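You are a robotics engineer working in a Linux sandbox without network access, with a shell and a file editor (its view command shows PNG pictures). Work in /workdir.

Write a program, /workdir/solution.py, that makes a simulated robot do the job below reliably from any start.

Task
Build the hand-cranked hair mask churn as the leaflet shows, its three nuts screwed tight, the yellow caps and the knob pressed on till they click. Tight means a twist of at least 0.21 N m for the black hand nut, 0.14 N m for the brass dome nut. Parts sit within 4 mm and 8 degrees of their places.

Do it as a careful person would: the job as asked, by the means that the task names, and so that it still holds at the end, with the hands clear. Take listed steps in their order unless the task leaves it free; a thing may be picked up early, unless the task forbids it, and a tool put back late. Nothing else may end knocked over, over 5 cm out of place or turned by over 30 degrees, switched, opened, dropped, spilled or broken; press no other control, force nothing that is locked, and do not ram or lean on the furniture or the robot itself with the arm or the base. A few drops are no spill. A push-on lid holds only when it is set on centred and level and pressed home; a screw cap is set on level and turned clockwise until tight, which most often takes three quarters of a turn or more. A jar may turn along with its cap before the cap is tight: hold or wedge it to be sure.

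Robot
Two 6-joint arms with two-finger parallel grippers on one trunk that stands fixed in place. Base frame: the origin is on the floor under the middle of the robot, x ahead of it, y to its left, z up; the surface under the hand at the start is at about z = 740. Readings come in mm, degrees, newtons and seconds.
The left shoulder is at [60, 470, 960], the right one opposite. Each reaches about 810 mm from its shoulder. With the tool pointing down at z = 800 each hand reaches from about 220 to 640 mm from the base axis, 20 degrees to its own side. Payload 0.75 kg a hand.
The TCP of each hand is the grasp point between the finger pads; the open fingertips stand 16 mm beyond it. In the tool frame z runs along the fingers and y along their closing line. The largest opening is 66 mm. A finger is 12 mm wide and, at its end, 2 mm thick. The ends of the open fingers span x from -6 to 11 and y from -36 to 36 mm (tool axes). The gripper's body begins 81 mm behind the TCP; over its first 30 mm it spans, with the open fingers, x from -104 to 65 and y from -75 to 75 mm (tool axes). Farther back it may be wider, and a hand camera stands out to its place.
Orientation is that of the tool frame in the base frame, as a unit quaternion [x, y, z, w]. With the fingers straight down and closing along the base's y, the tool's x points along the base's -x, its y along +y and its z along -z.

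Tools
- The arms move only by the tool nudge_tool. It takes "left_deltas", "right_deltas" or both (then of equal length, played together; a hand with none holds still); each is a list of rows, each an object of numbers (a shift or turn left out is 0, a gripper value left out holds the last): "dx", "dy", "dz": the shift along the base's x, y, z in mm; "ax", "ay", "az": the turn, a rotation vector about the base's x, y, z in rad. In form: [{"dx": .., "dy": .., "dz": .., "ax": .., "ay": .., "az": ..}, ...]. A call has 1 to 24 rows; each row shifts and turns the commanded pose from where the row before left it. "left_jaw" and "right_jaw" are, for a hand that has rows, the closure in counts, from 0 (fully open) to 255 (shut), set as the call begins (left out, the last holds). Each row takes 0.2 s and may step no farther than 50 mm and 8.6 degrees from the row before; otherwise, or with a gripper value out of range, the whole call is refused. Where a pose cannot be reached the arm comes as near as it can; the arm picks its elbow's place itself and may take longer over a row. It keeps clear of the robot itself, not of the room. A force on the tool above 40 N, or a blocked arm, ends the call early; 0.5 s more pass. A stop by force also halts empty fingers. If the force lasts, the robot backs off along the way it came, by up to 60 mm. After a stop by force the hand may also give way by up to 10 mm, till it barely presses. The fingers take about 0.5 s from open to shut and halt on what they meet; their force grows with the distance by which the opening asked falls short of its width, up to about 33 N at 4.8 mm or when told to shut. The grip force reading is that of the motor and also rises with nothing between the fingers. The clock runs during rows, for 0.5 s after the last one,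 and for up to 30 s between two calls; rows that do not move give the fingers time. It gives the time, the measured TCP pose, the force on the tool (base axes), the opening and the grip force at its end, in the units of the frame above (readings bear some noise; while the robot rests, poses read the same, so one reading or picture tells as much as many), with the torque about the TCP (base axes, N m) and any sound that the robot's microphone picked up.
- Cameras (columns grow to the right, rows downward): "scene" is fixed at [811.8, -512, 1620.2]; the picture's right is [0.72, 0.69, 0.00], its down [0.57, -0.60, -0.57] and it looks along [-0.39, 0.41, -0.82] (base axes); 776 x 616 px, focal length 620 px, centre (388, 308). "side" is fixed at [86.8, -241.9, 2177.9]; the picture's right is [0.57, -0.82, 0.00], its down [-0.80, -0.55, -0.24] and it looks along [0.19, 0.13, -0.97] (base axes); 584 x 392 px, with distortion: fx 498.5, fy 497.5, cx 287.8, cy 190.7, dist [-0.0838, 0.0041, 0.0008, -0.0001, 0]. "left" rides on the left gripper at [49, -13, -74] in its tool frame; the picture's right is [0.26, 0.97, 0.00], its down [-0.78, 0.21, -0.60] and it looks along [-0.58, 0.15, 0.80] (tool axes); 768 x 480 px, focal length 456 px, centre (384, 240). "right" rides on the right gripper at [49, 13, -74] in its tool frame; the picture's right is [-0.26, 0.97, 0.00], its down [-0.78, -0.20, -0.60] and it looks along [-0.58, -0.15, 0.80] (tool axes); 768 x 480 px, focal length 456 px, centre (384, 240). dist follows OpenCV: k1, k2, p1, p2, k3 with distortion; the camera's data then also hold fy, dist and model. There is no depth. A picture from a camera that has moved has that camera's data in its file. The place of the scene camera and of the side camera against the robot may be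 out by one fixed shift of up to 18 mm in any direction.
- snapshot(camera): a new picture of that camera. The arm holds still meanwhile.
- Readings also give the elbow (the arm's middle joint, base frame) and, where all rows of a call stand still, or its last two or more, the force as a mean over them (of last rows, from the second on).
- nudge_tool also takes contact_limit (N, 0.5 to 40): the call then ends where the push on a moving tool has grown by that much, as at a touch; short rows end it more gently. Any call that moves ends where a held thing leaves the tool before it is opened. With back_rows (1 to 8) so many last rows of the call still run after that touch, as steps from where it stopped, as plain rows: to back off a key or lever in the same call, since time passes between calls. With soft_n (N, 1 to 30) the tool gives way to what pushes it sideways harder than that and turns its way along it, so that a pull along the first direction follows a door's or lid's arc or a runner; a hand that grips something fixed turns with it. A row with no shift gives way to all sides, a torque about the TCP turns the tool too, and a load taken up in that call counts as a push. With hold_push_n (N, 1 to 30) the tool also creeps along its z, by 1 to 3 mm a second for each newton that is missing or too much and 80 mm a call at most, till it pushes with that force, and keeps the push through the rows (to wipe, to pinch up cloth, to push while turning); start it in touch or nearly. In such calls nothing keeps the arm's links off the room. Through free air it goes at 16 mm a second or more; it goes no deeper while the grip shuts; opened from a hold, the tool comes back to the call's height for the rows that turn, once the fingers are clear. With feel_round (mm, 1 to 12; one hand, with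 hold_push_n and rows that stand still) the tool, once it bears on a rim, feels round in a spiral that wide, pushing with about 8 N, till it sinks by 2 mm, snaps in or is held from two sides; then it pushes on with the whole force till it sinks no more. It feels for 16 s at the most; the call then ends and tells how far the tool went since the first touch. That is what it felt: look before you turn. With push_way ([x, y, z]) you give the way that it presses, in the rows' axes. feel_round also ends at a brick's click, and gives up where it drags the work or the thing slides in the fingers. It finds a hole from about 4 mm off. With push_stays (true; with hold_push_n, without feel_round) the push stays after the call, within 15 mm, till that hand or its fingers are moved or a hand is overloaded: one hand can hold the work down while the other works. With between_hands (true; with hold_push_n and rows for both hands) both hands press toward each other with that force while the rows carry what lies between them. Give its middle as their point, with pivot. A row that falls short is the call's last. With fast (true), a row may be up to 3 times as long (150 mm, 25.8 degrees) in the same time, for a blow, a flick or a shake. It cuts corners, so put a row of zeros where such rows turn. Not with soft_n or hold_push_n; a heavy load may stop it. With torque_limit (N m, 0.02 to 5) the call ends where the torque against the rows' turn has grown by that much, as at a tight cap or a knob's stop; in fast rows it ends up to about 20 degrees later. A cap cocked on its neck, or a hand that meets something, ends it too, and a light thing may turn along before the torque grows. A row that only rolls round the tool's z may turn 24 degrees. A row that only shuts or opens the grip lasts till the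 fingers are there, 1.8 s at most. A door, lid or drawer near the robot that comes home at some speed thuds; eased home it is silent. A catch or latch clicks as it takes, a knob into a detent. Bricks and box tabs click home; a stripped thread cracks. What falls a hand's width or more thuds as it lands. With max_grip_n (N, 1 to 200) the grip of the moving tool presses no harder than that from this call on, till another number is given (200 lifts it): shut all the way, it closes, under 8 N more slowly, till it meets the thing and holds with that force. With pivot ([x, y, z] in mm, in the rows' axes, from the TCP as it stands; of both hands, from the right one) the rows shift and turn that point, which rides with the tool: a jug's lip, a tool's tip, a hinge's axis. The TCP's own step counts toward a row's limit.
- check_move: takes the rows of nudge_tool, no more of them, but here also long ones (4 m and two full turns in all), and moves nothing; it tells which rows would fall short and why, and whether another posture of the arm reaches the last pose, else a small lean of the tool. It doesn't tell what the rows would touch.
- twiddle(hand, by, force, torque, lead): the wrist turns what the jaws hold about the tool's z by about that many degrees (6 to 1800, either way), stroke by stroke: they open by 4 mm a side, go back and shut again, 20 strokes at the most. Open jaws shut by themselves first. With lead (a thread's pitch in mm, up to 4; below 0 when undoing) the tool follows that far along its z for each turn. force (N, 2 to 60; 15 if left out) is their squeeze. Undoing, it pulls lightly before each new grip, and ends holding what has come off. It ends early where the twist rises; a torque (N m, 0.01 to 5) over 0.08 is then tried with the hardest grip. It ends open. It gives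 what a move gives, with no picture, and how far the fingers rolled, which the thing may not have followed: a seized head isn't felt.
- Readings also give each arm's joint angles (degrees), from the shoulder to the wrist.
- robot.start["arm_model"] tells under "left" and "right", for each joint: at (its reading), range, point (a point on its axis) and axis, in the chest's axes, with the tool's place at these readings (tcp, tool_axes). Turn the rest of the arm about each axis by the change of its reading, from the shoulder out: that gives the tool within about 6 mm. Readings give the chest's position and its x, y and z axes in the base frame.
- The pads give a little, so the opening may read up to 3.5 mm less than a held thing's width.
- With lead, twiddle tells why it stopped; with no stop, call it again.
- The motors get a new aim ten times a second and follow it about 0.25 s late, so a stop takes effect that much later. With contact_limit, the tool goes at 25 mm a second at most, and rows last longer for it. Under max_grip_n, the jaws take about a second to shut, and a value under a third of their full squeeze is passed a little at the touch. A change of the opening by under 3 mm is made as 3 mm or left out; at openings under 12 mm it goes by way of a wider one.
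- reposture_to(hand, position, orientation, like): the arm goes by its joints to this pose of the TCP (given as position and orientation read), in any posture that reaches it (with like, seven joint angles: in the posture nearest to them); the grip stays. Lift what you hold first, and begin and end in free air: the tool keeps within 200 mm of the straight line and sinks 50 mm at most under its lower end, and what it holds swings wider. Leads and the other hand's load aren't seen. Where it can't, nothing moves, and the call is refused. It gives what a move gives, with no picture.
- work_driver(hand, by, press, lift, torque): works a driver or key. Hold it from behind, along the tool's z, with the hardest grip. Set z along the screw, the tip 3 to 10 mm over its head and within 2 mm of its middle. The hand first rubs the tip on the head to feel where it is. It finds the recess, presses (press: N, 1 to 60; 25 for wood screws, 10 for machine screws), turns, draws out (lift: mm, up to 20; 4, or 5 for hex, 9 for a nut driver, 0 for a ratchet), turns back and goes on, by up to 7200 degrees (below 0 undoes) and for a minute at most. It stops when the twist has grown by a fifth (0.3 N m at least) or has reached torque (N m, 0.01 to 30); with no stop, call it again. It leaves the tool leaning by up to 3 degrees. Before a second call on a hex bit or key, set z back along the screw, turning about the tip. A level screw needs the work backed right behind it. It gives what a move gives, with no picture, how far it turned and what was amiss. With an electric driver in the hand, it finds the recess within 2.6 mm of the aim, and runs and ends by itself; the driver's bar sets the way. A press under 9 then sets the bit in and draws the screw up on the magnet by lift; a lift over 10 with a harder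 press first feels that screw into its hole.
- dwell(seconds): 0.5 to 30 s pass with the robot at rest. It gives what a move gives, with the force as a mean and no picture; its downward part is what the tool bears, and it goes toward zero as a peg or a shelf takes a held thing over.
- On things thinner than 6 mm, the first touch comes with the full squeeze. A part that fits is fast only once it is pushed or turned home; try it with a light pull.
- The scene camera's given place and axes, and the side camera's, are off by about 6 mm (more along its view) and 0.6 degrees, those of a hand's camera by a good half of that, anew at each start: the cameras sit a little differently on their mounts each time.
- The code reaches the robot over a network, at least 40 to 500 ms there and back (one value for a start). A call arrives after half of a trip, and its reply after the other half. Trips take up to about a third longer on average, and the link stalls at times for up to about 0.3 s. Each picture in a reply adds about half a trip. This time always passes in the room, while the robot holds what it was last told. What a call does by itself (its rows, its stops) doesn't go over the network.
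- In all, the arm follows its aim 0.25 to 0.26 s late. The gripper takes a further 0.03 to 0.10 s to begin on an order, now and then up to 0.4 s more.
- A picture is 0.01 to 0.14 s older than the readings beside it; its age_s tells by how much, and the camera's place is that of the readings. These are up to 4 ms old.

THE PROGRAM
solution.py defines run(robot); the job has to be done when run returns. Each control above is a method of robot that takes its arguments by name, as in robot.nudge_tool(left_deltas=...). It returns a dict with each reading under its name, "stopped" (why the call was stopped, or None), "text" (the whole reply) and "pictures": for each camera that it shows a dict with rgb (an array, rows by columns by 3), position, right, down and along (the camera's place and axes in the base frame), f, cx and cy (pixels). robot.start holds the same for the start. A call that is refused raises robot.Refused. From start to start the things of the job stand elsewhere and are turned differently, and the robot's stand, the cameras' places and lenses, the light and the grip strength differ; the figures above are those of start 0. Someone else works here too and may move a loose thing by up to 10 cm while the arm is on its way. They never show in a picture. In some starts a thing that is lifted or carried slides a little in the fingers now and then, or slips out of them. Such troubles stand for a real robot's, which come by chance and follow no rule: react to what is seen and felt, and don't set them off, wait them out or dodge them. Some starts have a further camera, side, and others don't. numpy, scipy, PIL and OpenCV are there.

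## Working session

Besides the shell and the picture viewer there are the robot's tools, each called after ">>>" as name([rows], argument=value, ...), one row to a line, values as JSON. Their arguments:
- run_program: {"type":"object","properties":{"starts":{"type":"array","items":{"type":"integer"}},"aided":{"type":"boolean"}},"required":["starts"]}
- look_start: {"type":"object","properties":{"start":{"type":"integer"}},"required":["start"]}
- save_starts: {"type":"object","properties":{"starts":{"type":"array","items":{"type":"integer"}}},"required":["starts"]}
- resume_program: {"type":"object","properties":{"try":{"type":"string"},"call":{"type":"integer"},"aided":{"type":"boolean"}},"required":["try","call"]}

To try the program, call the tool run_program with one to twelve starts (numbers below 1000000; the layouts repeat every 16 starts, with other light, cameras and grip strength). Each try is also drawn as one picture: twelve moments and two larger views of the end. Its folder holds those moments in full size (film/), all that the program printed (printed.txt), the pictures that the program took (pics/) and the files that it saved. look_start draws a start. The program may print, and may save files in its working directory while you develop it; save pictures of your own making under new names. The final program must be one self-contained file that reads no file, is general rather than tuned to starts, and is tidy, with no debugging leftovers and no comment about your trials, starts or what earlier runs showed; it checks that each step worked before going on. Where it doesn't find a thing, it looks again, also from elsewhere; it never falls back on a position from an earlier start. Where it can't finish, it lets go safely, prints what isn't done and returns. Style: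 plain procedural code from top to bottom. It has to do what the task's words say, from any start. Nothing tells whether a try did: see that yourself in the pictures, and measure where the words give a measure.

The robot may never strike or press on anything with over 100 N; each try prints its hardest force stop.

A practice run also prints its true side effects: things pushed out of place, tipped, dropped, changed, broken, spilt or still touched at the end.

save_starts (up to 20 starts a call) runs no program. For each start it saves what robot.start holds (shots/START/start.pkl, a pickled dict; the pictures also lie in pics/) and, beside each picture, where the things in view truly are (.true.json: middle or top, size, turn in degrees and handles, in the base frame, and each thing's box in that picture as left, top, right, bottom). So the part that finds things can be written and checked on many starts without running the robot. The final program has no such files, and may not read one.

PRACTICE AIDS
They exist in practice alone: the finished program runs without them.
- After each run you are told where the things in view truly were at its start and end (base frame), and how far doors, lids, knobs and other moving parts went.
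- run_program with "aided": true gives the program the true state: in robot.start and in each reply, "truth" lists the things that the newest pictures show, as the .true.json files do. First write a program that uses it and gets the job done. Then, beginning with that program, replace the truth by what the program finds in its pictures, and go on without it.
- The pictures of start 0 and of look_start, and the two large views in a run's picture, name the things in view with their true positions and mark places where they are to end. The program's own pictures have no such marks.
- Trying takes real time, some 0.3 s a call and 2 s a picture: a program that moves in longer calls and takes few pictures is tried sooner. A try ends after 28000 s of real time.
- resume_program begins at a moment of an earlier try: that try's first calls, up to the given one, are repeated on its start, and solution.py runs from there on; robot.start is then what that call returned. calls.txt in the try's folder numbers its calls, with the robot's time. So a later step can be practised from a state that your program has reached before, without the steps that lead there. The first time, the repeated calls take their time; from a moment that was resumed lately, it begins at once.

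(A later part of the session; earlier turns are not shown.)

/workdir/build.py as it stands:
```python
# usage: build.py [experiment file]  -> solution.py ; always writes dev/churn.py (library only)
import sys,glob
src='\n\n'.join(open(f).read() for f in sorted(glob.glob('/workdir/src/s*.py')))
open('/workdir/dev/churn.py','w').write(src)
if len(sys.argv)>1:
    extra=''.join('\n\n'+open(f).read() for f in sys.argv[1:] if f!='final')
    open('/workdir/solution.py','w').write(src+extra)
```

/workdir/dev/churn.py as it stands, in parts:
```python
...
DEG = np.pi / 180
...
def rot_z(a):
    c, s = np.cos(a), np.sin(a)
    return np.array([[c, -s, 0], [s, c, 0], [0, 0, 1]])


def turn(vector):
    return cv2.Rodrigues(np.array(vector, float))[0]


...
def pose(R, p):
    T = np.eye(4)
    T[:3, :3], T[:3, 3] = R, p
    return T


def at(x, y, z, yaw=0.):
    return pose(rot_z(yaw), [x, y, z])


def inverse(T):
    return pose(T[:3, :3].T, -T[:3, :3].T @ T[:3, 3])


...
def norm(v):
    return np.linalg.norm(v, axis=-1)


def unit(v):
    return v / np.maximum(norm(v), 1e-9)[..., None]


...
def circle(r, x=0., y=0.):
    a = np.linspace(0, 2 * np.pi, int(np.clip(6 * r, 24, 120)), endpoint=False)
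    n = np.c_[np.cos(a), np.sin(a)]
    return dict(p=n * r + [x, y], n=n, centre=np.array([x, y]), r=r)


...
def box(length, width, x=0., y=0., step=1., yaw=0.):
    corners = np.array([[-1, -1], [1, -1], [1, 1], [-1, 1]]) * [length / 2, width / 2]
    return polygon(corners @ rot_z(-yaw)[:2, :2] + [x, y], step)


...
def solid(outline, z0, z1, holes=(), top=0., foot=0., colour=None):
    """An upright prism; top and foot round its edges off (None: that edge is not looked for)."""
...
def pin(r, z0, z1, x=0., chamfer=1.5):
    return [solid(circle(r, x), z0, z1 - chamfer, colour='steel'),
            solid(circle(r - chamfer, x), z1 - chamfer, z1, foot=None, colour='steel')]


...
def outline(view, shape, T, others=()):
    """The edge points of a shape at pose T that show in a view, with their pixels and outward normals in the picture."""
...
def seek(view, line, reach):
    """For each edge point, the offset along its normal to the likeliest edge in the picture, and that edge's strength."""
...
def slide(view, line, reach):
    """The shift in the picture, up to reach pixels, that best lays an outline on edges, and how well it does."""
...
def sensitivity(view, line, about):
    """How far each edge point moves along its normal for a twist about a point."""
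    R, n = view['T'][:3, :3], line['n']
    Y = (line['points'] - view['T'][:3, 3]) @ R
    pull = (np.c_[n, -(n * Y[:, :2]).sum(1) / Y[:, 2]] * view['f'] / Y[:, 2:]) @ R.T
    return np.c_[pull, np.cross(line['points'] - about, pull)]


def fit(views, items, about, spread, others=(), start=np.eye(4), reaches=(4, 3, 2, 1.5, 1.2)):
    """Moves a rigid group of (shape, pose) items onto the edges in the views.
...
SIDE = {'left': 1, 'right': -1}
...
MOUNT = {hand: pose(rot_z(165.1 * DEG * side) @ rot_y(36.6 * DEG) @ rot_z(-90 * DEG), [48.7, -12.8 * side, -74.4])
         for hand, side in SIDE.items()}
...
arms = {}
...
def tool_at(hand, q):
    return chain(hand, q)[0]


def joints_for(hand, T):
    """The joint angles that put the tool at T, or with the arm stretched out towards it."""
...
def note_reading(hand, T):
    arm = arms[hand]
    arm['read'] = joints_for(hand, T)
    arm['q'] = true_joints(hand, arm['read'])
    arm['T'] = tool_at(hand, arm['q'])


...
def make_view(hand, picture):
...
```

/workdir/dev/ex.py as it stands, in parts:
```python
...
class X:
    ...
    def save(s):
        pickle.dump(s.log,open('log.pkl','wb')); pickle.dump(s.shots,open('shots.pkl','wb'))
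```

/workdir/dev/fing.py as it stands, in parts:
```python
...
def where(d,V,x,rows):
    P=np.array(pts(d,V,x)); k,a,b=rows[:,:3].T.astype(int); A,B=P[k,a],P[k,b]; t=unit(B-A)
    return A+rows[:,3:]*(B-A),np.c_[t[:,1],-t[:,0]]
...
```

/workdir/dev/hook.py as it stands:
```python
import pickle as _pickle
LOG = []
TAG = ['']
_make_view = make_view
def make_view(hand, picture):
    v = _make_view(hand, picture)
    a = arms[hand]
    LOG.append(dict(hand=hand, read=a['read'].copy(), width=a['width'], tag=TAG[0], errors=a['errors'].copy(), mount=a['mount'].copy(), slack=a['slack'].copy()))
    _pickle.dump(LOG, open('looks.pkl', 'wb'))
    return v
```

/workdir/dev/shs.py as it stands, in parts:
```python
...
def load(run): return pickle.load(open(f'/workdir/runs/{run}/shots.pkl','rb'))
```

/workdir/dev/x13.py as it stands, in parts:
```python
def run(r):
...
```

```bash
cd /workdir; export OMP_NUM_THREADS=1; cat > dev/lib.py <<'E'
import sys,pickle,json,glob; sys.path.insert(0,'/workdir/dev')
import churn as C
from churn import *
from PIL import Image
np.set_printoptions(linewidth=200,suppress=True,precision=2)
def reset():
    for h in SIDE: arms[h]=dict(errors=np.zeros(10),mount=MOUNT[h],slack=np.zeros(6),held=None,width=66)
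reset()
def looks(run):
    """records of a run made with hook.py, each with its picture"""
    d=glob.glob(f'/workdir/runs/{run}*')[0] if not run.startswith('/') else run
    L=pickle.load(open(d+'/looks.pkl','rb')); fs=sorted((f for f in glob.glob(d+'/pics/*.png') if f.endswith(('left.png','right.png')) and not f.split('/')[-1].startswith('000_')),key=lambda f:int(f.split('/')[-1].split('_')[0]))
    for l,f in zip(L,fs): l['file']=f
    return L
def old(run):
    out=[]
    for s in pickle.load(open(f'/workdir/runs/{run}/shots.pkl','rb')):
        h=s['cam']; p=s['pic']; u,_,vt=np.linalg.svd(np.transpose([p['right'],p['down'],p['along']]))
        out.append(dict(hand=h,read=joints_for(h,pose(u@vt,p['position'])@inverse(MOUNT[h])),width=s['r'][h+'_width'],tag=s['tag'],rgb=p['rgb']))
    return out
def view_of(l,logged=False):
    h=l['hand']; a=arms[h]
    if logged: a['errors']=l['errors']; a['mount']=l['mount']
    a['width']=l['width']; note_reading(h,tool_at(h,l['read']))
    rgb=l['rgb'] if 'rgb' in l else np.array(Image.open(l['file']).convert('RGB'))
    v=make_view(h,dict(rgb=rgb,f=455.9,cx=384,cy=240)); v['rgb']=rgb; v['tag']=l['tag']; return v
def draw(v,items,gain=.7,scale=1,crop=None,dot=True):
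    im=((v['rgb']/255.)**gain*255).astype(np.uint8); im=cv2.resize(im,None,fx=scale,fy=scale,interpolation=cv2.INTER_CUBIC); pts=[]
    for i,(sh,T) in enumerate(items):
        uv=outline(v,sh,T,items[:i]+items[i+1:])['uv']; pts.append(uv)
        for u in uv: cv2.circle(im,tuple(np.round(((u+.5)*scale-.5)*8).astype(int)),4,(255,0,255),-1,cv2.LINE_AA,3)
    if crop:
        uv=pts[0] if len(pts[0]) else np.array([[384,240.]]); c=((uv.min(0)+uv.max(0))/2*scale).astype(int); im=np.pad(im,((crop,crop),(crop,crop),(0,0)))[c[1]+crop//2:c[1]+crop//2+crop,c[0]+crop//2:c[0]+crop//2+crop]
    return np.ascontiguousarray(im)
def grid(ims,cols,out='/tmp/a.png'):
    ims=list(ims); ims+=[ims[0]*0]*(-len(ims)%cols); Image.fromarray(np.vstack([np.hstack(ims[i:i+cols]) for i in range(0,len(ims),cols)])).save(out)
def truth(start): return json.load(open(f'/workdir/shots/{start%16}/pics/000_scene.true.json'))['things']
def dims_step(build,par,obs,free,reach=1.5,prior=.7,eps=.1,par0=None,spread=(3,3,3,.05,.05,.05)):
    """one Gauss-Newton step on dimensions; obs: list of [view, T, others]; each view's pose is free"""
    keys=list(free); sh=build(par); alt=[build({**par,k:par[k]+eps}) for k in keys]; H=np.eye(len(keys))/prior**2; g=np.zeros(len(keys)); qs=[]
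    if par0: g-=np.array([par[k]-par0[k] for k in keys])/prior**2
    for o in obs:
        v,T=o[0],o[1]; others=o[2] if len(o)>2 else ()
        m,q,n,_=fit([v],[(sh,T)],T[:3,3],spread,others,reaches=(reach,reach)); o[1]=T=m@T; qs.append(q)
        L=outline(v,sh,T,others)
        if len(L['uv'])<20: continue
        d,s=seek(v,L,reach); A=sensitivity(v,L,T[:3,3]); B=[]
        for a in alt:
            M=outline(v,a,T,others); D=norm(L['points'][:,None]-M['points'][None])+5*(L['solid'][:,None]!=M['solid'][None])+2*(1-L['n']@M['n'].T); j=D.argmin(1); ok=D[np.arange(len(j)),j]<1.2
            b=((M['uv'][j]-L['uv'])*unit(L['n']+M['n'][j])).sum(1)/eps; B.append(np.where(ok,b,0))
        B=np.array(B).T; w=s*(1+L['contour'])/(1+(d/(.5*reach))**2)**2/(2*reach**2)
        Haa=A.T@(A*w[:,None])+np.diag(np.array(spread,float)**-2); Hab=A.T@(B*w[:,None]); K=np.linalg.solve(Haa,Hab)
        H+=B.T@(B*w[:,None])-Hab.T@K; g+=B.T@(w*d)-K.T@(A.T@(w*d))
    x=np.linalg.solve(H,g); sd=np.sqrt(np.diag(np.linalg.inv(H)))
    for k,a in zip(keys,x): par[k]=round(float(par[k]+np.clip(a,-.6,.6)),3)
    return np.array(qs),dict(zip(keys,sd.round(2)))
E
cat > dev/d_base.py <<'E'
from lib import *
def base(p): return [solid(box(250,p['W'],step=3),0,p['t'],top=p['f'],foot=p['g']),solid(circle(p['ro'],p['u']),p['t'],p['rh'],[circle(p['ri'],p['u'])])]+pin(p['r'],p['t'],p['h'],p['s'])+pin(p['r'],p['t'],p['h'],-p['s'])
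def bridge(p): return [solid(box(240,p['W'],step=2),0,p['t'],[circle(p['a'],p['s']),circle(p['a'],-p['s']),circle(p['b'],p['u1']),circle(p['b'],p['u2'])])]+pin(p['r'],p['t'],p['h'],p['ax'])
def pot(p): return [solid(circle(54),0,p['h'],[circle(p['ri'])],top=p['f'],foot=p['g'])]
PB=dict(W=130,t=14,f=3.5,g=3.5,ro=58.7,ri=55,rh=20,u=25,r=4,s=105,h=120)
PG=dict(W=50,t=8,a=4.35,s=105,b=9.5,u1=5,u2=45,r=4,ax=-45,h=71)
def grab(v,items,reach=50):
    T0=v['T'].copy(); best=None
    for roll in np.radians([-3,-1.5,0,1.5,3]):
        v['T']=T0@pose(rot_z(roll),[0,0,0]); Ls=[outline(v,sh,T) for sh,T in items]; L={k:np.concatenate([l[k] for l in Ls]) for k in Ls[0]}
        if len(L['uv'])<150: v['T']=T0; return None
        d,sc=slide(v,L,reach)
        if best is None or sc>best[0]: best=(sc,v['T']@pose(turn([d[1]/v['f'],-d[0]/v['f'],0]),[0,0,0]))
    v['T']=best[1]; m,q,n,H=fit([v],items,v['T'][:3,3],[8,8,8,.03,.03,.03],reaches=(10,8,6,4,3,2,1.5,1.2)); v['T0']=T0; v['T']=inverse(m)@v['T']; v['H']=H; return q
if __name__=='__main__':
    L=looks('008_start1'); ob=[];og=[]; TB=at(493,10,748,90*DEG); TG=at(353,10,756,90*DEG); TP=at(550,232,748); POT=pot(dict(h=70,ri=51,f=1.5,g=2))
    for l in L:
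        if l['tag']!='cal': continue
        v=view_of(l); q=grab(v,[(base(PB),TB),(bridge(PG),TG)]); del v['maps']; print(round(q,2),end=' ')
        ob.append([v,TB,[(bridge(PG),TG),(POT,TP)]])
        if len(outline(v,bridge(PG),TG)['uv'])>300: og.append([v,TG])
    for it in range(8):
        q,sd=dims_step(base,PB,ob,PB,reach=2.5 if it<4 else 1.3,prior=2); print(PB,q.mean().round(3))
    print(sd)
    for it in range(6):
        q,sd=dims_step(bridge,PG,og,PG,reach=2 if it<3 else 1.2,prior=2); print(PG,q.mean().round(3))
    print(sd)
    grid([draw(o[0],[(base(PB),o[1])]) for o in ob[2:40:10]],2)
E
python3 build.py; time python3 dev/d_base.py
```

```text
0.71 0.71 0.71 0.67 0.65 0.68 0.67 0.75 0.75 0.75 0.58 0.67 0.65 0.68 0.69 0.68 0.68 0.74 0.6 0.66 0.66 0.66 0.66 0.55 0.65 0.67 0.63 0.69 0.64 0.64 0.62 0.69 0.68 0.66 0.67 0.67 0.71 0.72 0.68 0.69 {'W': 129.836, 't': 14.6, 'f': 3.908, 'g': 3.847, 'ro': 58.859, 'ri': 54.924, 'rh': 19.999, 'u': 25.013, 'r': 3.931, 's': 105.019, 'h': 119.841} 0.662
{'W': 129.707, 't': 15.014, 'f': 4.051, 'g': 3.92, 'ro': 59.021, 'ri': 54.897, 'rh': 20.039, 'u': 25.031, 'r': 3.904, 's': 105.06, 'h': 119.669} 0.682
{'W': 129.635, 't': 15.257, 'f': 4.106, 'g': 4.01, 'ro': 59.157, 'ri': 54.881, 'rh': 20.125, 'u': 25.041, 'r': 3.894, 's': 105.085, 'h': 119.491} 0.694
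{'W': 129.609, 't': 15.441, 'f': 4.179, 'g': 4.103, 'ro': 59.264, 'ri': 54.857, 'rh': 20.242, 'u': 25.039, 'r': 3.892, 's': 105.098, 'h': 119.311} 0.701
{'W': 129.597, 't': 15.583, 'f': 4.25, 'g': 4.237, 'ro': 59.306, 'ri': 54.804, 'rh': 20.364, 'u': 25.026, 'r': 3.895, 's': 105.072, 'h': 119.275} 0.719
{'W': 129.584, 't': 15.673, 'f': 4.297, 'g': 4.278, 'ro': 59.343, 'ri': 54.766, 'rh': 20.452, 'u': 25.022, 'r': 3.898, 's': 105.063, 'h': 119.184} 0.722
{'W': 129.571, 't': 15.742, 'f': 4.329, 'g': 4.295, 'ro': 59.376, 'ri': 54.737, 'rh': 20.525, 'u': 25.022, 'r': 3.902, 's': 105.06, 'h': 119.076} 0.724
{'W': 129.558, 't': 15.79, 'f': 4.346, 'g': 4.289, 'ro': 59.406, 'ri': 54.716, 'rh': 20.582, 'u': 25.023, 'r': 3.907, 's': 105.063, 'h': 118.96} 0.726
{'W': np.float64(0.06), 't': np.float64(0.38), 'f': np.float64(0.12), 'g': np.float64(0.55), 'ro': np.float64(0.03), 'ri': np.float64(0.03), 'rh': np.float64(0.38), 'u': np.float64(0.03), 'r': np.float64(0.01), 's': np.float64(0.05), 'h': np.float64(0.38)}
{'W': 49.987, 't': 7.751, 'a': 4.391, 's': 105.049, 'b': 9.511, 'u1': 5.036, 'u2': 44.995, 'r': 3.978, 'ax': -45.04, 'h': 70.915} 0.801
{'W': 49.964, 't': 7.692, 'a': 4.403, 's': 105.063, 'b': 9.514, 'u1': 5.055, 'u2': 44.994, 'r': 3.965, 'ax': -45.052, 'h': 70.892} 0.806
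{'W': 49.95, 't': 7.676, 'a': 4.408, 's': 105.067, 'b': 9.514, 'u1': 5.065, 'u2': 44.993, 'r': 3.958, 'ax': -45.054, 'h': 70.887} 0.806
{'W': 49.955, 't': 7.703, 'a': 4.409, 's': 105.066, 'b': 9.509, 'u1': 5.073, 'u2': 44.998, 'r': 3.954, 'ax': -45.043, 'h': 70.912} 0.808
{'W': 49.96, 't': 7.711, 'a': 4.409, 's': 105.066, 'b': 9.506, 'u1': 5.076, 'u2': 45.0, 'r': 3.951, 'ax': -45.038, 'h': 70.926} 0.807
{'W': 49.963, 't': 7.713, 'a': 4.409, 's': 105.065, 'b': 9.505, 'u1': 5.078, 'u2': 45.001, 'r': 3.95, 'ax': -45.034, 'h': 70.931} 0.807
{'W': np.float64(0.04), 't': np.float64(0.07), 'a': np.float64(0.03), 's': np.float64(0.06), 'b': np.float64(0.02), 'u1': np.float64(0.08), 'u2': np.float64(0.08), 'r': np.float64(0.02), 'ax': np.float64(0.09), 'h': np.float64(0.17)}
real	1m32.288s
user	1m30.528s
sys	0m1.715s
```

View /tmp/a.png

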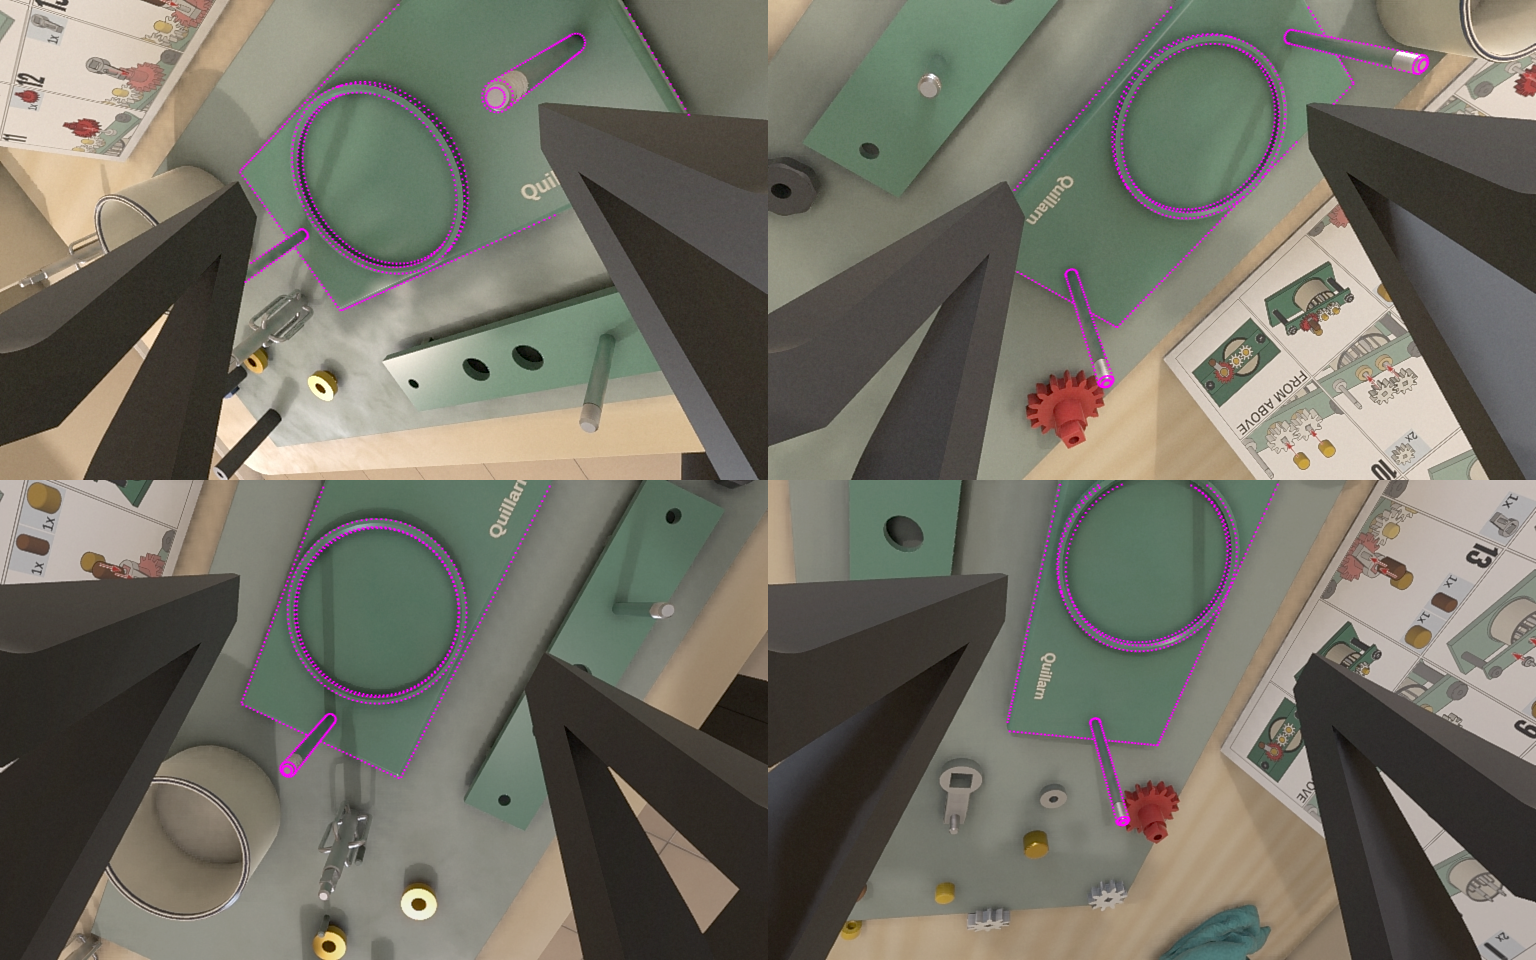

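```bash
cd /workdir && ls -la . src dev runs && wc -l src/*.py dev/*.py
```

```text
.:
total 68
drwxr-xr-x  8 agent agent  4096 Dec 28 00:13 .
drwxr-xr-x 22 root  root   4096 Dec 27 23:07 ..
-rw-r--r--  1 agent agent   389 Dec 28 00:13 build.py
drwxr-xr-x  3 agent agent  4096 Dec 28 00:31 dev
drwxr-xr-x  2 agent agent  4096 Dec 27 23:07 pics
drwxr-xr-x 15 agent agent  4096 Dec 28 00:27 runs
drwxr-xr-x 18 agent agent  4096 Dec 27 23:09 shots
-rw-r--r--  1 agent agent 27538 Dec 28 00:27 solution.py
drwxr-xr-x  2 agent agent  4096 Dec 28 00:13 src
drwxr-xr-x  3 agent agent  4096 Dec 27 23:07 start0

dev:
total 128
drwxr-xr-x 3 agent agent  4096 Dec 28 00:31 .
drwxr-xr-x 8 agent agent  4096 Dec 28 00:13 ..
drwxr-xr-x 2 agent agent  4096 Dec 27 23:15 __pycache__
-rw-r--r-- 1 agent agent  1581 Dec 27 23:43 cal1.py
-rw-r--r-- 1 agent agent  2356 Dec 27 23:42 cal2.py
-rw-r--r-- 1 agent agent   979 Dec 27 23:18 camu.py
-rw-r--r-- 1 agent agent 24762 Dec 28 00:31 churn.py
-rw-r--r-- 1 agent agent  2054 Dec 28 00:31 d_base.py
-rw-r--r-- 1 agent agent  2161 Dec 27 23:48 dims.py
-rw-r--r-- 1 agent agent  1642 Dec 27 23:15 ex.py
-rw-r--r-- 1 agent agent  3350 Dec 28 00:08 fing.py
-rw-r--r-- 1 agent agent   373 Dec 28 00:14 hook.py
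-rw-r--r-- 1 agent agent  1675 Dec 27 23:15 kin.py
-rw-r--r-- 1 agent agent  3944 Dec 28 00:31 lib.py
-rw-r--r-- 1 agent agent  1189 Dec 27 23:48 models.py
-rw-r--r-- 1 agent agent   562 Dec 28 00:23 plot.py
-rw-r--r-- 1 agent agent   641 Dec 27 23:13 sheet.py
-rw-r--r-- 1 agent agent   647 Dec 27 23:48 shs.py
-rw-r--r-- 1 agent agent  9178 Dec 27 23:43 vis.py
-rw-r--r-- 1 agent agent  2963 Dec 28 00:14 x10.py
-rw-r--r-- 1 agent agent  1410 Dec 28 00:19 x11.py
-rw-r--r-- 1 agent agent  1202 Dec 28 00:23 x12.py
-rw-r--r-- 1 agent agent  1272 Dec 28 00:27 x13.py
-rw-r--r-- 1 agent agent  1125 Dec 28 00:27 xlib.py

runs:
total 60
drwxr-xr-x 15 agent agent 4096 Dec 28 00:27 .
drwxr-xr-x  8 agent agent 4096 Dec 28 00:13 ..
drwxr-xr-x  4 agent agent 4096 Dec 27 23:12 002_start0
drwxr-xr-x  4 agent agent 4096 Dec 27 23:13 003_start0
drwxr-xr-x  4 agent agent 4096 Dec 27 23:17 004_start0
drwxr-xr-x  4 agent agent 4096 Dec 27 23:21 005_start0
drwxr-xr-x  4 agent agent 4096 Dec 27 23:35 006_start0
drwxr-xr-x  4 agent agent 4096 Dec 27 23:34 006_start16
drwxr-xr-x  4 agent agent 4096 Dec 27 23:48 007_start16
drwxr-xr-x  4 agent agent 4096 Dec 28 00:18 008_start1
drwxr-xr-x  4 agent agent 4096 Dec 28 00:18 008_start3
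drwxr-xr-x  4 agent agent 4096 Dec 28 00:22 009_start1
drwxr-xr-x  4 agent agent 4096 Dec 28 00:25 010_start1
drwxr-xr-x  4 agent agent 4096 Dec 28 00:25 010_start2
drwxr-xr-x  4 agent agent 4096 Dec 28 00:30 011_start4

src:
total 40
drwxr-xr-x 2 agent agent  4096 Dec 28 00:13 .
drwxr-xr-x 8 agent agent  4096 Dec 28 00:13 ..
-rw-r--r-- 1 agent agent  2049 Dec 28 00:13 s1_geometry.py
-rw-r--r-- 1 agent agent  2544 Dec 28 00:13 s2_shapes.py
-rw-r--r-- 1 agent agent 10212 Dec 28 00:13 s3_pictures.py
-rw-r--r-- 1 agent agent  9951 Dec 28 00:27 s4_arms.py
   93 src/s1_geometry.py
   56 src/s2_shapes.py
  206 src/s3_pictures.py
  209 src/s4_arms.py
   23 dev/cal1.py
   37 dev/cal2.py
   16 dev/camu.py
  570 dev/churn.py
   28 dev/d_base.py
   29 dev/dims.py
   28 dev/ex.py
   62 dev/fing.py
   10 dev/hook.py
   29 dev/kin.py
   56 dev/lib.py
   19 dev/models.py
    7 dev/plot.py
   14 dev/sheet.py
   12 dev/shs.py
  147 dev/vis.py
   55 dev/x10.py
   24 dev/x11.py
   21 dev/x12.py
   23 dev/x13.py
   22 dev/xlib.py
 1796 total
```

```bash
cd /workdir && cat src/s1*.py src/s2*.py src/s3*.py
```

```text
"""Builds the hand-cranked hair mask churn with two arms and their hand cameras.

Lengths are in mm, angles in radians unless a name says degrees. A pose is a 4x4 matrix. A part's frame has its origin in the
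middle of its underside and z up; the frame of the base, whose x runs towards the ring, is also that of the whole churn.
"""
import cv2
import numpy as np
from scipy.spatial.transform import Rotation

DEG = np.pi / 180
UP = np.array([0., 0., 1.])
robot = None


class Trouble(Exception):
    """A step did not work out."""


# ---------------------------------------------------------------- geometry

def rot_x(a):
    c, s = np.cos(a), np.sin(a)
    return np.array([[1, 0, 0], [0, c, -s], [0, s, c]])


def rot_y(a):
    c, s = np.cos(a), np.sin(a)
    return np.array([[c, 0, s], [0, 1, 0], [-s, 0, c]])


def rot_z(a):
    c, s = np.cos(a), np.sin(a)
    return np.array([[c, -s, 0], [s, c, 0], [0, 0, 1]])


def turn(vector):
    return cv2.Rodrigues(np.array(vector, float))[0]


def turn_vector(R):
    return Rotation.from_matrix(R).as_rotvec()


def pose(R, p):
    T = np.eye(4)
    T[:3, :3], T[:3, 3] = R, p
    return T


def at(x, y, z, yaw=0.):
    return pose(rot_z(yaw), [x, y, z])


def inverse(T):
    return pose(T[:3, :3].T, -T[:3, :3].T @ T[:3, 3])


def apply(T, points):
    return np.asarray(points, float) @ T[:3, :3].T + T[:3, 3]


def shifted(T, shift):
    return pose(T[:3, :3], T[:3, 3] + shift)


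def twist(x, about):
    """The motion that shifts by x[:3] and turns by x[3:] about a point."""
    R = turn(x[3:])
    return pose(R, about + x[:3] - R @ about)


def untwist(motion, about):
    return np.r_[apply(motion, about) - about, turn_vector(motion[:3, :3])]


def norm(v):
    return np.linalg.norm(v, axis=-1)


def unit(v):
    return v / np.maximum(norm(v), 1e-9)[..., None]


def wrap(a, period=2 * np.pi):
    return (a + period / 2) % period - period / 2


def heading(T):
    return np.arctan2(T[1, 0] - T[0, 1], T[0, 0] + T[1, 1])


def lean(T):
    return np.arccos(np.clip(T[2, 2], -1, 1))
# ---------------------------------------------------------------- shapes

def circle(r, x=0., y=0.):
    a = np.linspace(0, 2 * np.pi, int(np.clip(6 * r, 24, 120)), endpoint=False)
    n = np.c_[np.cos(a), np.sin(a)]
    return dict(p=n * r + [x, y], n=n, centre=np.array([x, y]), r=r)


def polygon(corners, step=1.):
    corners = np.array(corners, float)
    p, n = [], []
    for a, b in zip(corners, np.roll(corners, -1, 0)):
        k = max(1, round(norm(b - a) / step))
        p.append(a + (np.arange(k)[:, None] + .5) / k * (b - a))
        n.append(np.tile(unit(b - a)[::-1] * [1, -1], (k, 1)))
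    return dict(p=np.vstack(p), n=np.vstack(n), corners=corners)


def box(length, width, x=0., y=0., step=1., yaw=0.):
    corners = np.array([[-1, -1], [1, -1], [1, 1], [-1, 1]]) * [length / 2, width / 2]
    return polygon(corners @ rot_z(-yaw)[:2, :2] + [x, y], step)


def lobed(r, depth, lobes):
    a = np.arange(6 * lobes) * np.pi / 3 / lobes
    return polygon(np.c_[np.cos(a), np.sin(a)] * (r + depth * np.cos(lobes * a))[:, None], 3)


def toothed(teeth, flank):
    """The outline of a gear with a tooth on its x axis; flank lists radius and half width from root to tip."""
    tooth = np.vstack([np.array(flank) * [1, -1], flank[::-1]])
    return polygon(np.vstack([tooth @ rot_z(-2 * np.pi * k / teeth)[:2, :2] for k in range(teeth)]), 2)


def solid(outline, z0, z1, holes=(), top=0., foot=0., colour=None):
    """An upright prism; top and foot round its edges off (None: that edge is not looked for)."""
    s = dict(outline=outline, z0=z0, z1=z1, holes=holes, top=top, foot=foot, colour=colour)
    if any('corners' in o for o in (outline, *holes)):
        low = outline['p'].min(0) - 3
        size = outline['p'].max(0) + 3 - low
        scale = min(6., 900 / size.max())
        mask = np.zeros((size * scale).astype(int)[::-1] + 1, np.uint8)
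        for o in (outline, *holes):
            cv2.fillPoly(mask, [np.int32((o.get('corners', o['p']) - low) * scale * 16)], int(o is outline), shift=4)
        s.update(mask=cv2.erode(mask, np.ones((5, 5))), low=low, scale=scale)
    return s


def pin(r, z0, z1, x=0., chamfer=1.5):
    return [solid(circle(r, x), z0, z1 - chamfer, colour='steel'),
            solid(circle(r - chamfer, x), z1 - chamfer, z1, foot=None, colour='steel')]


def wire_loop(yaw, reach, z0, z1, r):
    ends = [((6, z0), (reach - 3, z0)), ((reach, z0 + 3), (reach, z1 - 3)), ((6, z1), (reach - 3, z1))]
    return [dict(rod=[rot_z(yaw) @ [x, 0, z] for x, z in pair], r=r) for pair in ends]
# ---------------------------------------------------------------- fitting shapes to pictures

def hidden(shape, P, eye):
    """Which of the points P the shape hides from the eye (all in the shape's frame)."""
    D = eye - P
    D[np.abs(D) < 1e-9] = 1e-9
    out = np.zeros(len(P), bool)
    for s in shape:
        if 'rod' in s:
            continue
        ta = (s['z0'] + .15 + .7 * (s['foot'] or 0) - P[:, 2]) / D[:, 2]
        tb = (s['z1'] - .15 - .7 * (s['top'] or 0) - P[:, 2]) / D[:, 2]
        ta, tb = np.maximum(np.minimum(ta, tb), 0), np.minimum(np.maximum(ta, tb), 1)
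        i = np.flatnonzero((tb > ta) & ~out)
        if not len(i):
            continue
        A, B = P[i, :2] + ta[i, None] * D[i, :2], P[i, :2] + tb[i, None] * D[i, :2]
        if 'mask' in s:
            Q = A[:, None] + np.linspace(0, 1, 11)[:, None] * (B - A)[:, None]
            Q = np.clip((Q - s['low']) * s['scale'] + .5, 0, np.array(s['mask'].shape[::-1]) - 1).astype(int)
            out[i] = s['mask'][Q[..., 1], Q[..., 0]].any(1)
        else:
            A, B = A - s['outline']['centre'], B - s['outline']['centre']
            E = B - A
            t = np.clip(-(A * E).sum(1) / ((E * E).sum(1) + 1e-9), 0, 1)
            hit = norm(A + t[:, None] * E) < s['outline']['r'] - .15 - .3 * (s['top'] or 0)
            for hole in s['holes']:
                hit &= np.maximum(norm(A), norm(B)) > hole['r'] + .15
            out[i] = hit
    return out


def line_edge(a, b, outward):
    k = int(np.clip(norm(b - a) / 1.2, 1, 36))
    return np.c_[a + (np.arange(k)[:, None] + .5) / k * (b - a), np.tile(np.r_[unit(b - a), outward, 1], (k, 1))]


def rim_edge(outline, z, up, rounding, eye, side=1):
    """Edge points round the top (up = 1) or the underside (up = -1) of an outline, or of a hole (side = -1)."""
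    p, n = outline['p'], outline['n'] * side
    rise = (eye[2] - z) * up
    a = np.arctan2(((p - eye[:2]) * n).sum(1) * np.sign(rise), abs(rise))
    zero = np.zeros(len(p))
    rows = np.c_[p - n * rounding * (1 - np.cos(a))[:, None], z - up * rounding * (1 - np.sin(a)),
                 -n[:, 1], n[:, 0], zero, n * np.cos(a)[:, None], up * np.sin(a), a > 0]
    return rows[a > 0] if rounding else rows


def edges(shape, eye):
    """The edges seen from the eye, in rows: point, tangent, direction out of the material, is it a contour, solid's number."""
    found = []
    for number, s in enumerate(shape):
        rows = []
        if 'rod' in s:
            a, b = s['rod']
            side = unit(np.cross(b - a, eye - a)) * s['r']
            rows = [line_edge(a + d, b + d, d) for d in (side, -side)]
        else:
            o = s['outline']
            for z, up, rounding in ((s['z1'], 1, s['top']), (s['z0'], -1, s['foot'])):
                if rounding is not None:
                    rows.append(rim_edge(o, z, up, rounding, eye))
                rows += [rim_edge(hole, z, up, 0, eye, -1) for hole in s['holes']]
            low, high = s['z0'] + (s['foot'] or 0), s['z1'] - (s['top'] or 0)
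            if high - low > 2.5 and 'r' in o and norm(eye[:2] - o['centre']) > o['r']:
                d = eye[:2] - o['centre']
                for a in np.arctan2(d[1], d[0]) + np.array([-1, 1]) * np.arccos(o['r'] / norm(d)):
                    n = np.array([np.cos(a), np.sin(a), 0])
                    p = np.r_[o['centre'], 0] + o['r'] * n
                    rows.append(line_edge(p + low * UP, p + high * UP, n))
            elif high - low > 2.5 and len(o.get('corners', ())) == 4 and not s['top']:
                rows += [line_edge(np.r_[c, low], np.r_[c, high], np.r_[c, 0]) for c in o['corners']]
        rows = np.vstack(rows)
        found.append(np.c_[rows, np.full(len(rows), number)])
    found = np.vstack(found)
    return found[~hidden(shape, found[:, :3], eye)]


def project(view, points):
    Y = (points - view['T'][:3, 3]) @ view['T'][:3, :3]
    return Y[..., :2] / np.maximum(Y[..., 2:], 1) * view['f'] + view['centre']


def ray(view, pixel):
    d = (np.asarray(pixel) - view['centre']) / view['f']
    return np.concatenate([d, np.ones_like(d[..., :1])], -1) @ view['T'][:3, :3].T


def on_level(view, pixel, z):
    d, eye = ray(view, pixel), view['T'][:3, 3]
    return eye + d * (z - eye[2]) / np.minimum(d[..., 2:], -1e-3)


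def in_picture(view, uv):
    height, width = view['free'].shape
    ok = (uv[:, 0] > 4) & (uv[:, 0] < width - 5) & (uv[:, 1] > 4) & (uv[:, 1] < height - 5)
    ok[ok] = view['free'][uv[ok, 1].astype(int), uv[ok, 0].astype(int)]
    return ok


def outline(view, shape, T, others=()):
    """The edge points of a shape at pose T that show in a view, with their pixels and outward normals in the picture."""
    eye = view['T'][:3, 3]
    E = edges(shape, apply(inverse(T), eye))
    W = apply(T, E[:, :3])
    uv = project(view, W)
    ok = in_picture(view, uv) & ((W - eye) @ view['T'][:3, 2] > 20)
    for other, U in others:
        back = inverse(U)
        ok[ok] = ~hidden(other, apply(back, W[ok]), apply(back, eye))
    E, W, uv = E[ok], W[ok], uv[ok]
    n = unit(project(view, W + .1 * E[:, 3:6] @ T[:3, :3].T) - uv)[:, ::-1] * [1, -1]
    n[((project(view, W + .1 * E[:, 6:9] @ T[:3, :3].T) - uv) * n).sum(1) < 0] *= -1
    return dict(points=W, uv=uv, n=n, contour=E[:, 9] > 0, solid=E[:, 10].astype(int))


def profiles(image, uv, n, span):
    """The colours along each normal, from -span to span pixels."""
    Q = uv[:, None] + np.arange(-span, span + 1.)[:, None] * n[:, None]
    total = 0
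    for side in (-1.5, 0, 1.5):
        R = (Q + side * (n[:, ::-1] * [1, -1])[:, None]).astype(np.float32)
        total = total + cv2.remap(image, R[..., 0], R[..., 1], cv2.INTER_LINEAR, borderMode=cv2.BORDER_REPLICATE)
    return total / 3


def seek(view, line, reach):
    """For each edge point, the offset along its normal to the likeliest edge in the picture, and that edge's strength."""
    span = int(2 * reach) + 3
    colours = profiles(view['image'], line['uv'], line['n'], span)
    step = (colours[:, 2:] - colours[:, :-2]) / (2 * colours.mean(1, keepdims=True) + 16)
    grey = step.mean(2, keepdims=True)
    g = np.sqrt(grey[..., 0] ** 2 + 5 * ((step - grey) ** 2).sum(2))
    offsets = np.arange(2 - span, span - 1)
    middle = g[:, 1:-1]
    peak = (middle >= g[:, 2:]) & (middle > g[:, :-2])
    k = np.argmax(peak * middle ** 2 / (middle ** 2 + .06 ** 2) * np.exp(-.5 * (offsets / reach) ** 2), 1)
    i = np.arange(len(k))
    a, b, c = g[i, k], g[i, k + 1], g[i, k + 2]
    return offsets[k] + np.clip((a - c) / np.minimum(2 * (a - 2 * b + c), -1e-6), -.5, .5), peak[i, k] * b * b / (b * b + .03 ** 2)


def edge_maps(view):
    """How clearly the picture has an edge at each pixel, for eight directions of its normal."""
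    if 'maps' not in view:
        mix = np.float32([[1 / 3, 1 / 3, 1 / 3], [1.6, -1.6, 0], [.9, .9, -1.8]])
        image = cv2.transform(np.log(view['image'] + 8), mix)
        gx, gy = (cv2.Sobel(image, cv2.CV_32F, dx, 1 - dx, scale=1 / 8) for dx in (1, 0))
        xx, xy, yy = (gx * gx).sum(2), (gx * gy).sum(2), (gy * gy).sum(2)
        maps = [np.maximum(np.cos(a) * (xx - yy) + 2 * np.sin(a) * xy, 0) / (xx + yy + .03 ** 2) for a in np.arange(8) * np.pi / 4]
        view['maps'] = np.array([cv2.GaussianBlur(np.float32(m), (0, 0), 1.2) * view['free'] for m in maps])
    return view['maps']


def slide(view, line, reach):
    """The shift in the picture, up to reach pixels, that best lays an outline on edges, and how well it does."""
    maps = edge_maps(view)
    pick = slice(None, None, len(line['uv']) // 250 + 1)
    uv, n = np.round(line['uv'][pick]).astype(int), line['n'][pick]
    k = np.round(np.arctan2(n[:, 1], n[:, 0]) * 8 / np.pi).astype(int) % 8
    shifts = 2 * np.arange(-(int(reach) // 2), int(reach) // 2 + 1)
    u = np.clip(uv[:, :1] + shifts, 0, maps.shape[2] - 1)
    v = np.clip(uv[:, 1:] + shifts, 0, maps.shape[1] - 1)
    score = maps[k[:, None, None], v[:, :, None], u[:, None, :]].mean(0)
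    j, i = np.unravel_index(score.argmax(), score.shape)
    return np.array([shifts[i], shifts[j]], float), score[j, i]


def sensitivity(view, line, about):
    """How far each edge point moves along its normal for a twist about a point."""
    R, n = view['T'][:3, :3], line['n']
    Y = (line['points'] - view['T'][:3, 3]) @ R
    pull = (np.c_[n, -(n * Y[:, :2]).sum(1) / Y[:, 2]] * view['f'] / Y[:, 2:]) @ R.T
    return np.c_[pull, np.cross(line['points'] - about, pull)]


def fit(views, items, about, spread, others=(), start=np.eye(4), reaches=(4, 3, 2, 1.5, 1.2)):
    """Moves a rigid group of (shape, pose) items onto the edges in the views.

    spread holds the uncertainty of the items' poses as a twist about a point. Gives the motion, the share of the edge points
    that lie on an edge, their number, and the information on the twist.
    """
    prior = np.diag(np.asarray(spread, float) ** -2) if np.ndim(spread) == 1 else spread
    motion, share, count, information = start, 0., 0, np.zeros((6, 6))
    for reach in reaches:
        moved = [(shape, motion @ T) for shape, T in items]
        centre = apply(motion, about)
        rows = []
        for view in views:
            for i, (shape, T) in enumerate(moved):
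                line = outline(view, shape, T, [*moved[:i], *moved[i + 1:], *others])
                if len(line['uv']):
                    rows.append(np.c_[sensitivity(view, line, centre), np.transpose(seek(view, line, reach)), line['contour']])
        if not rows:
            return motion, 0., 0, information
        rows = np.vstack(rows)
        A, offset, strength, contour = rows[:, :6], rows[:, 6], rows[:, 7], rows[:, 8]
        so_far, x = untwist(motion, about), np.zeros(6)
        for _ in range(5):
            weight = strength * (1 + contour) / (1 + ((offset - A @ x) / (.5 * reach)) ** 2) ** 2 / (2 * reach ** 2)
            information = A.T @ (A * weight[:, None])
            x = np.linalg.solve(information + prior, A.T @ (weight * offset) - prior @ so_far)
        motion = twist(x, centre) @ motion
        share = np.average(strength * np.exp(-.5 * (offset - A @ x) ** 2), weights=1 + contour)
        count = len(rows)
    return motion, share, count, information
```

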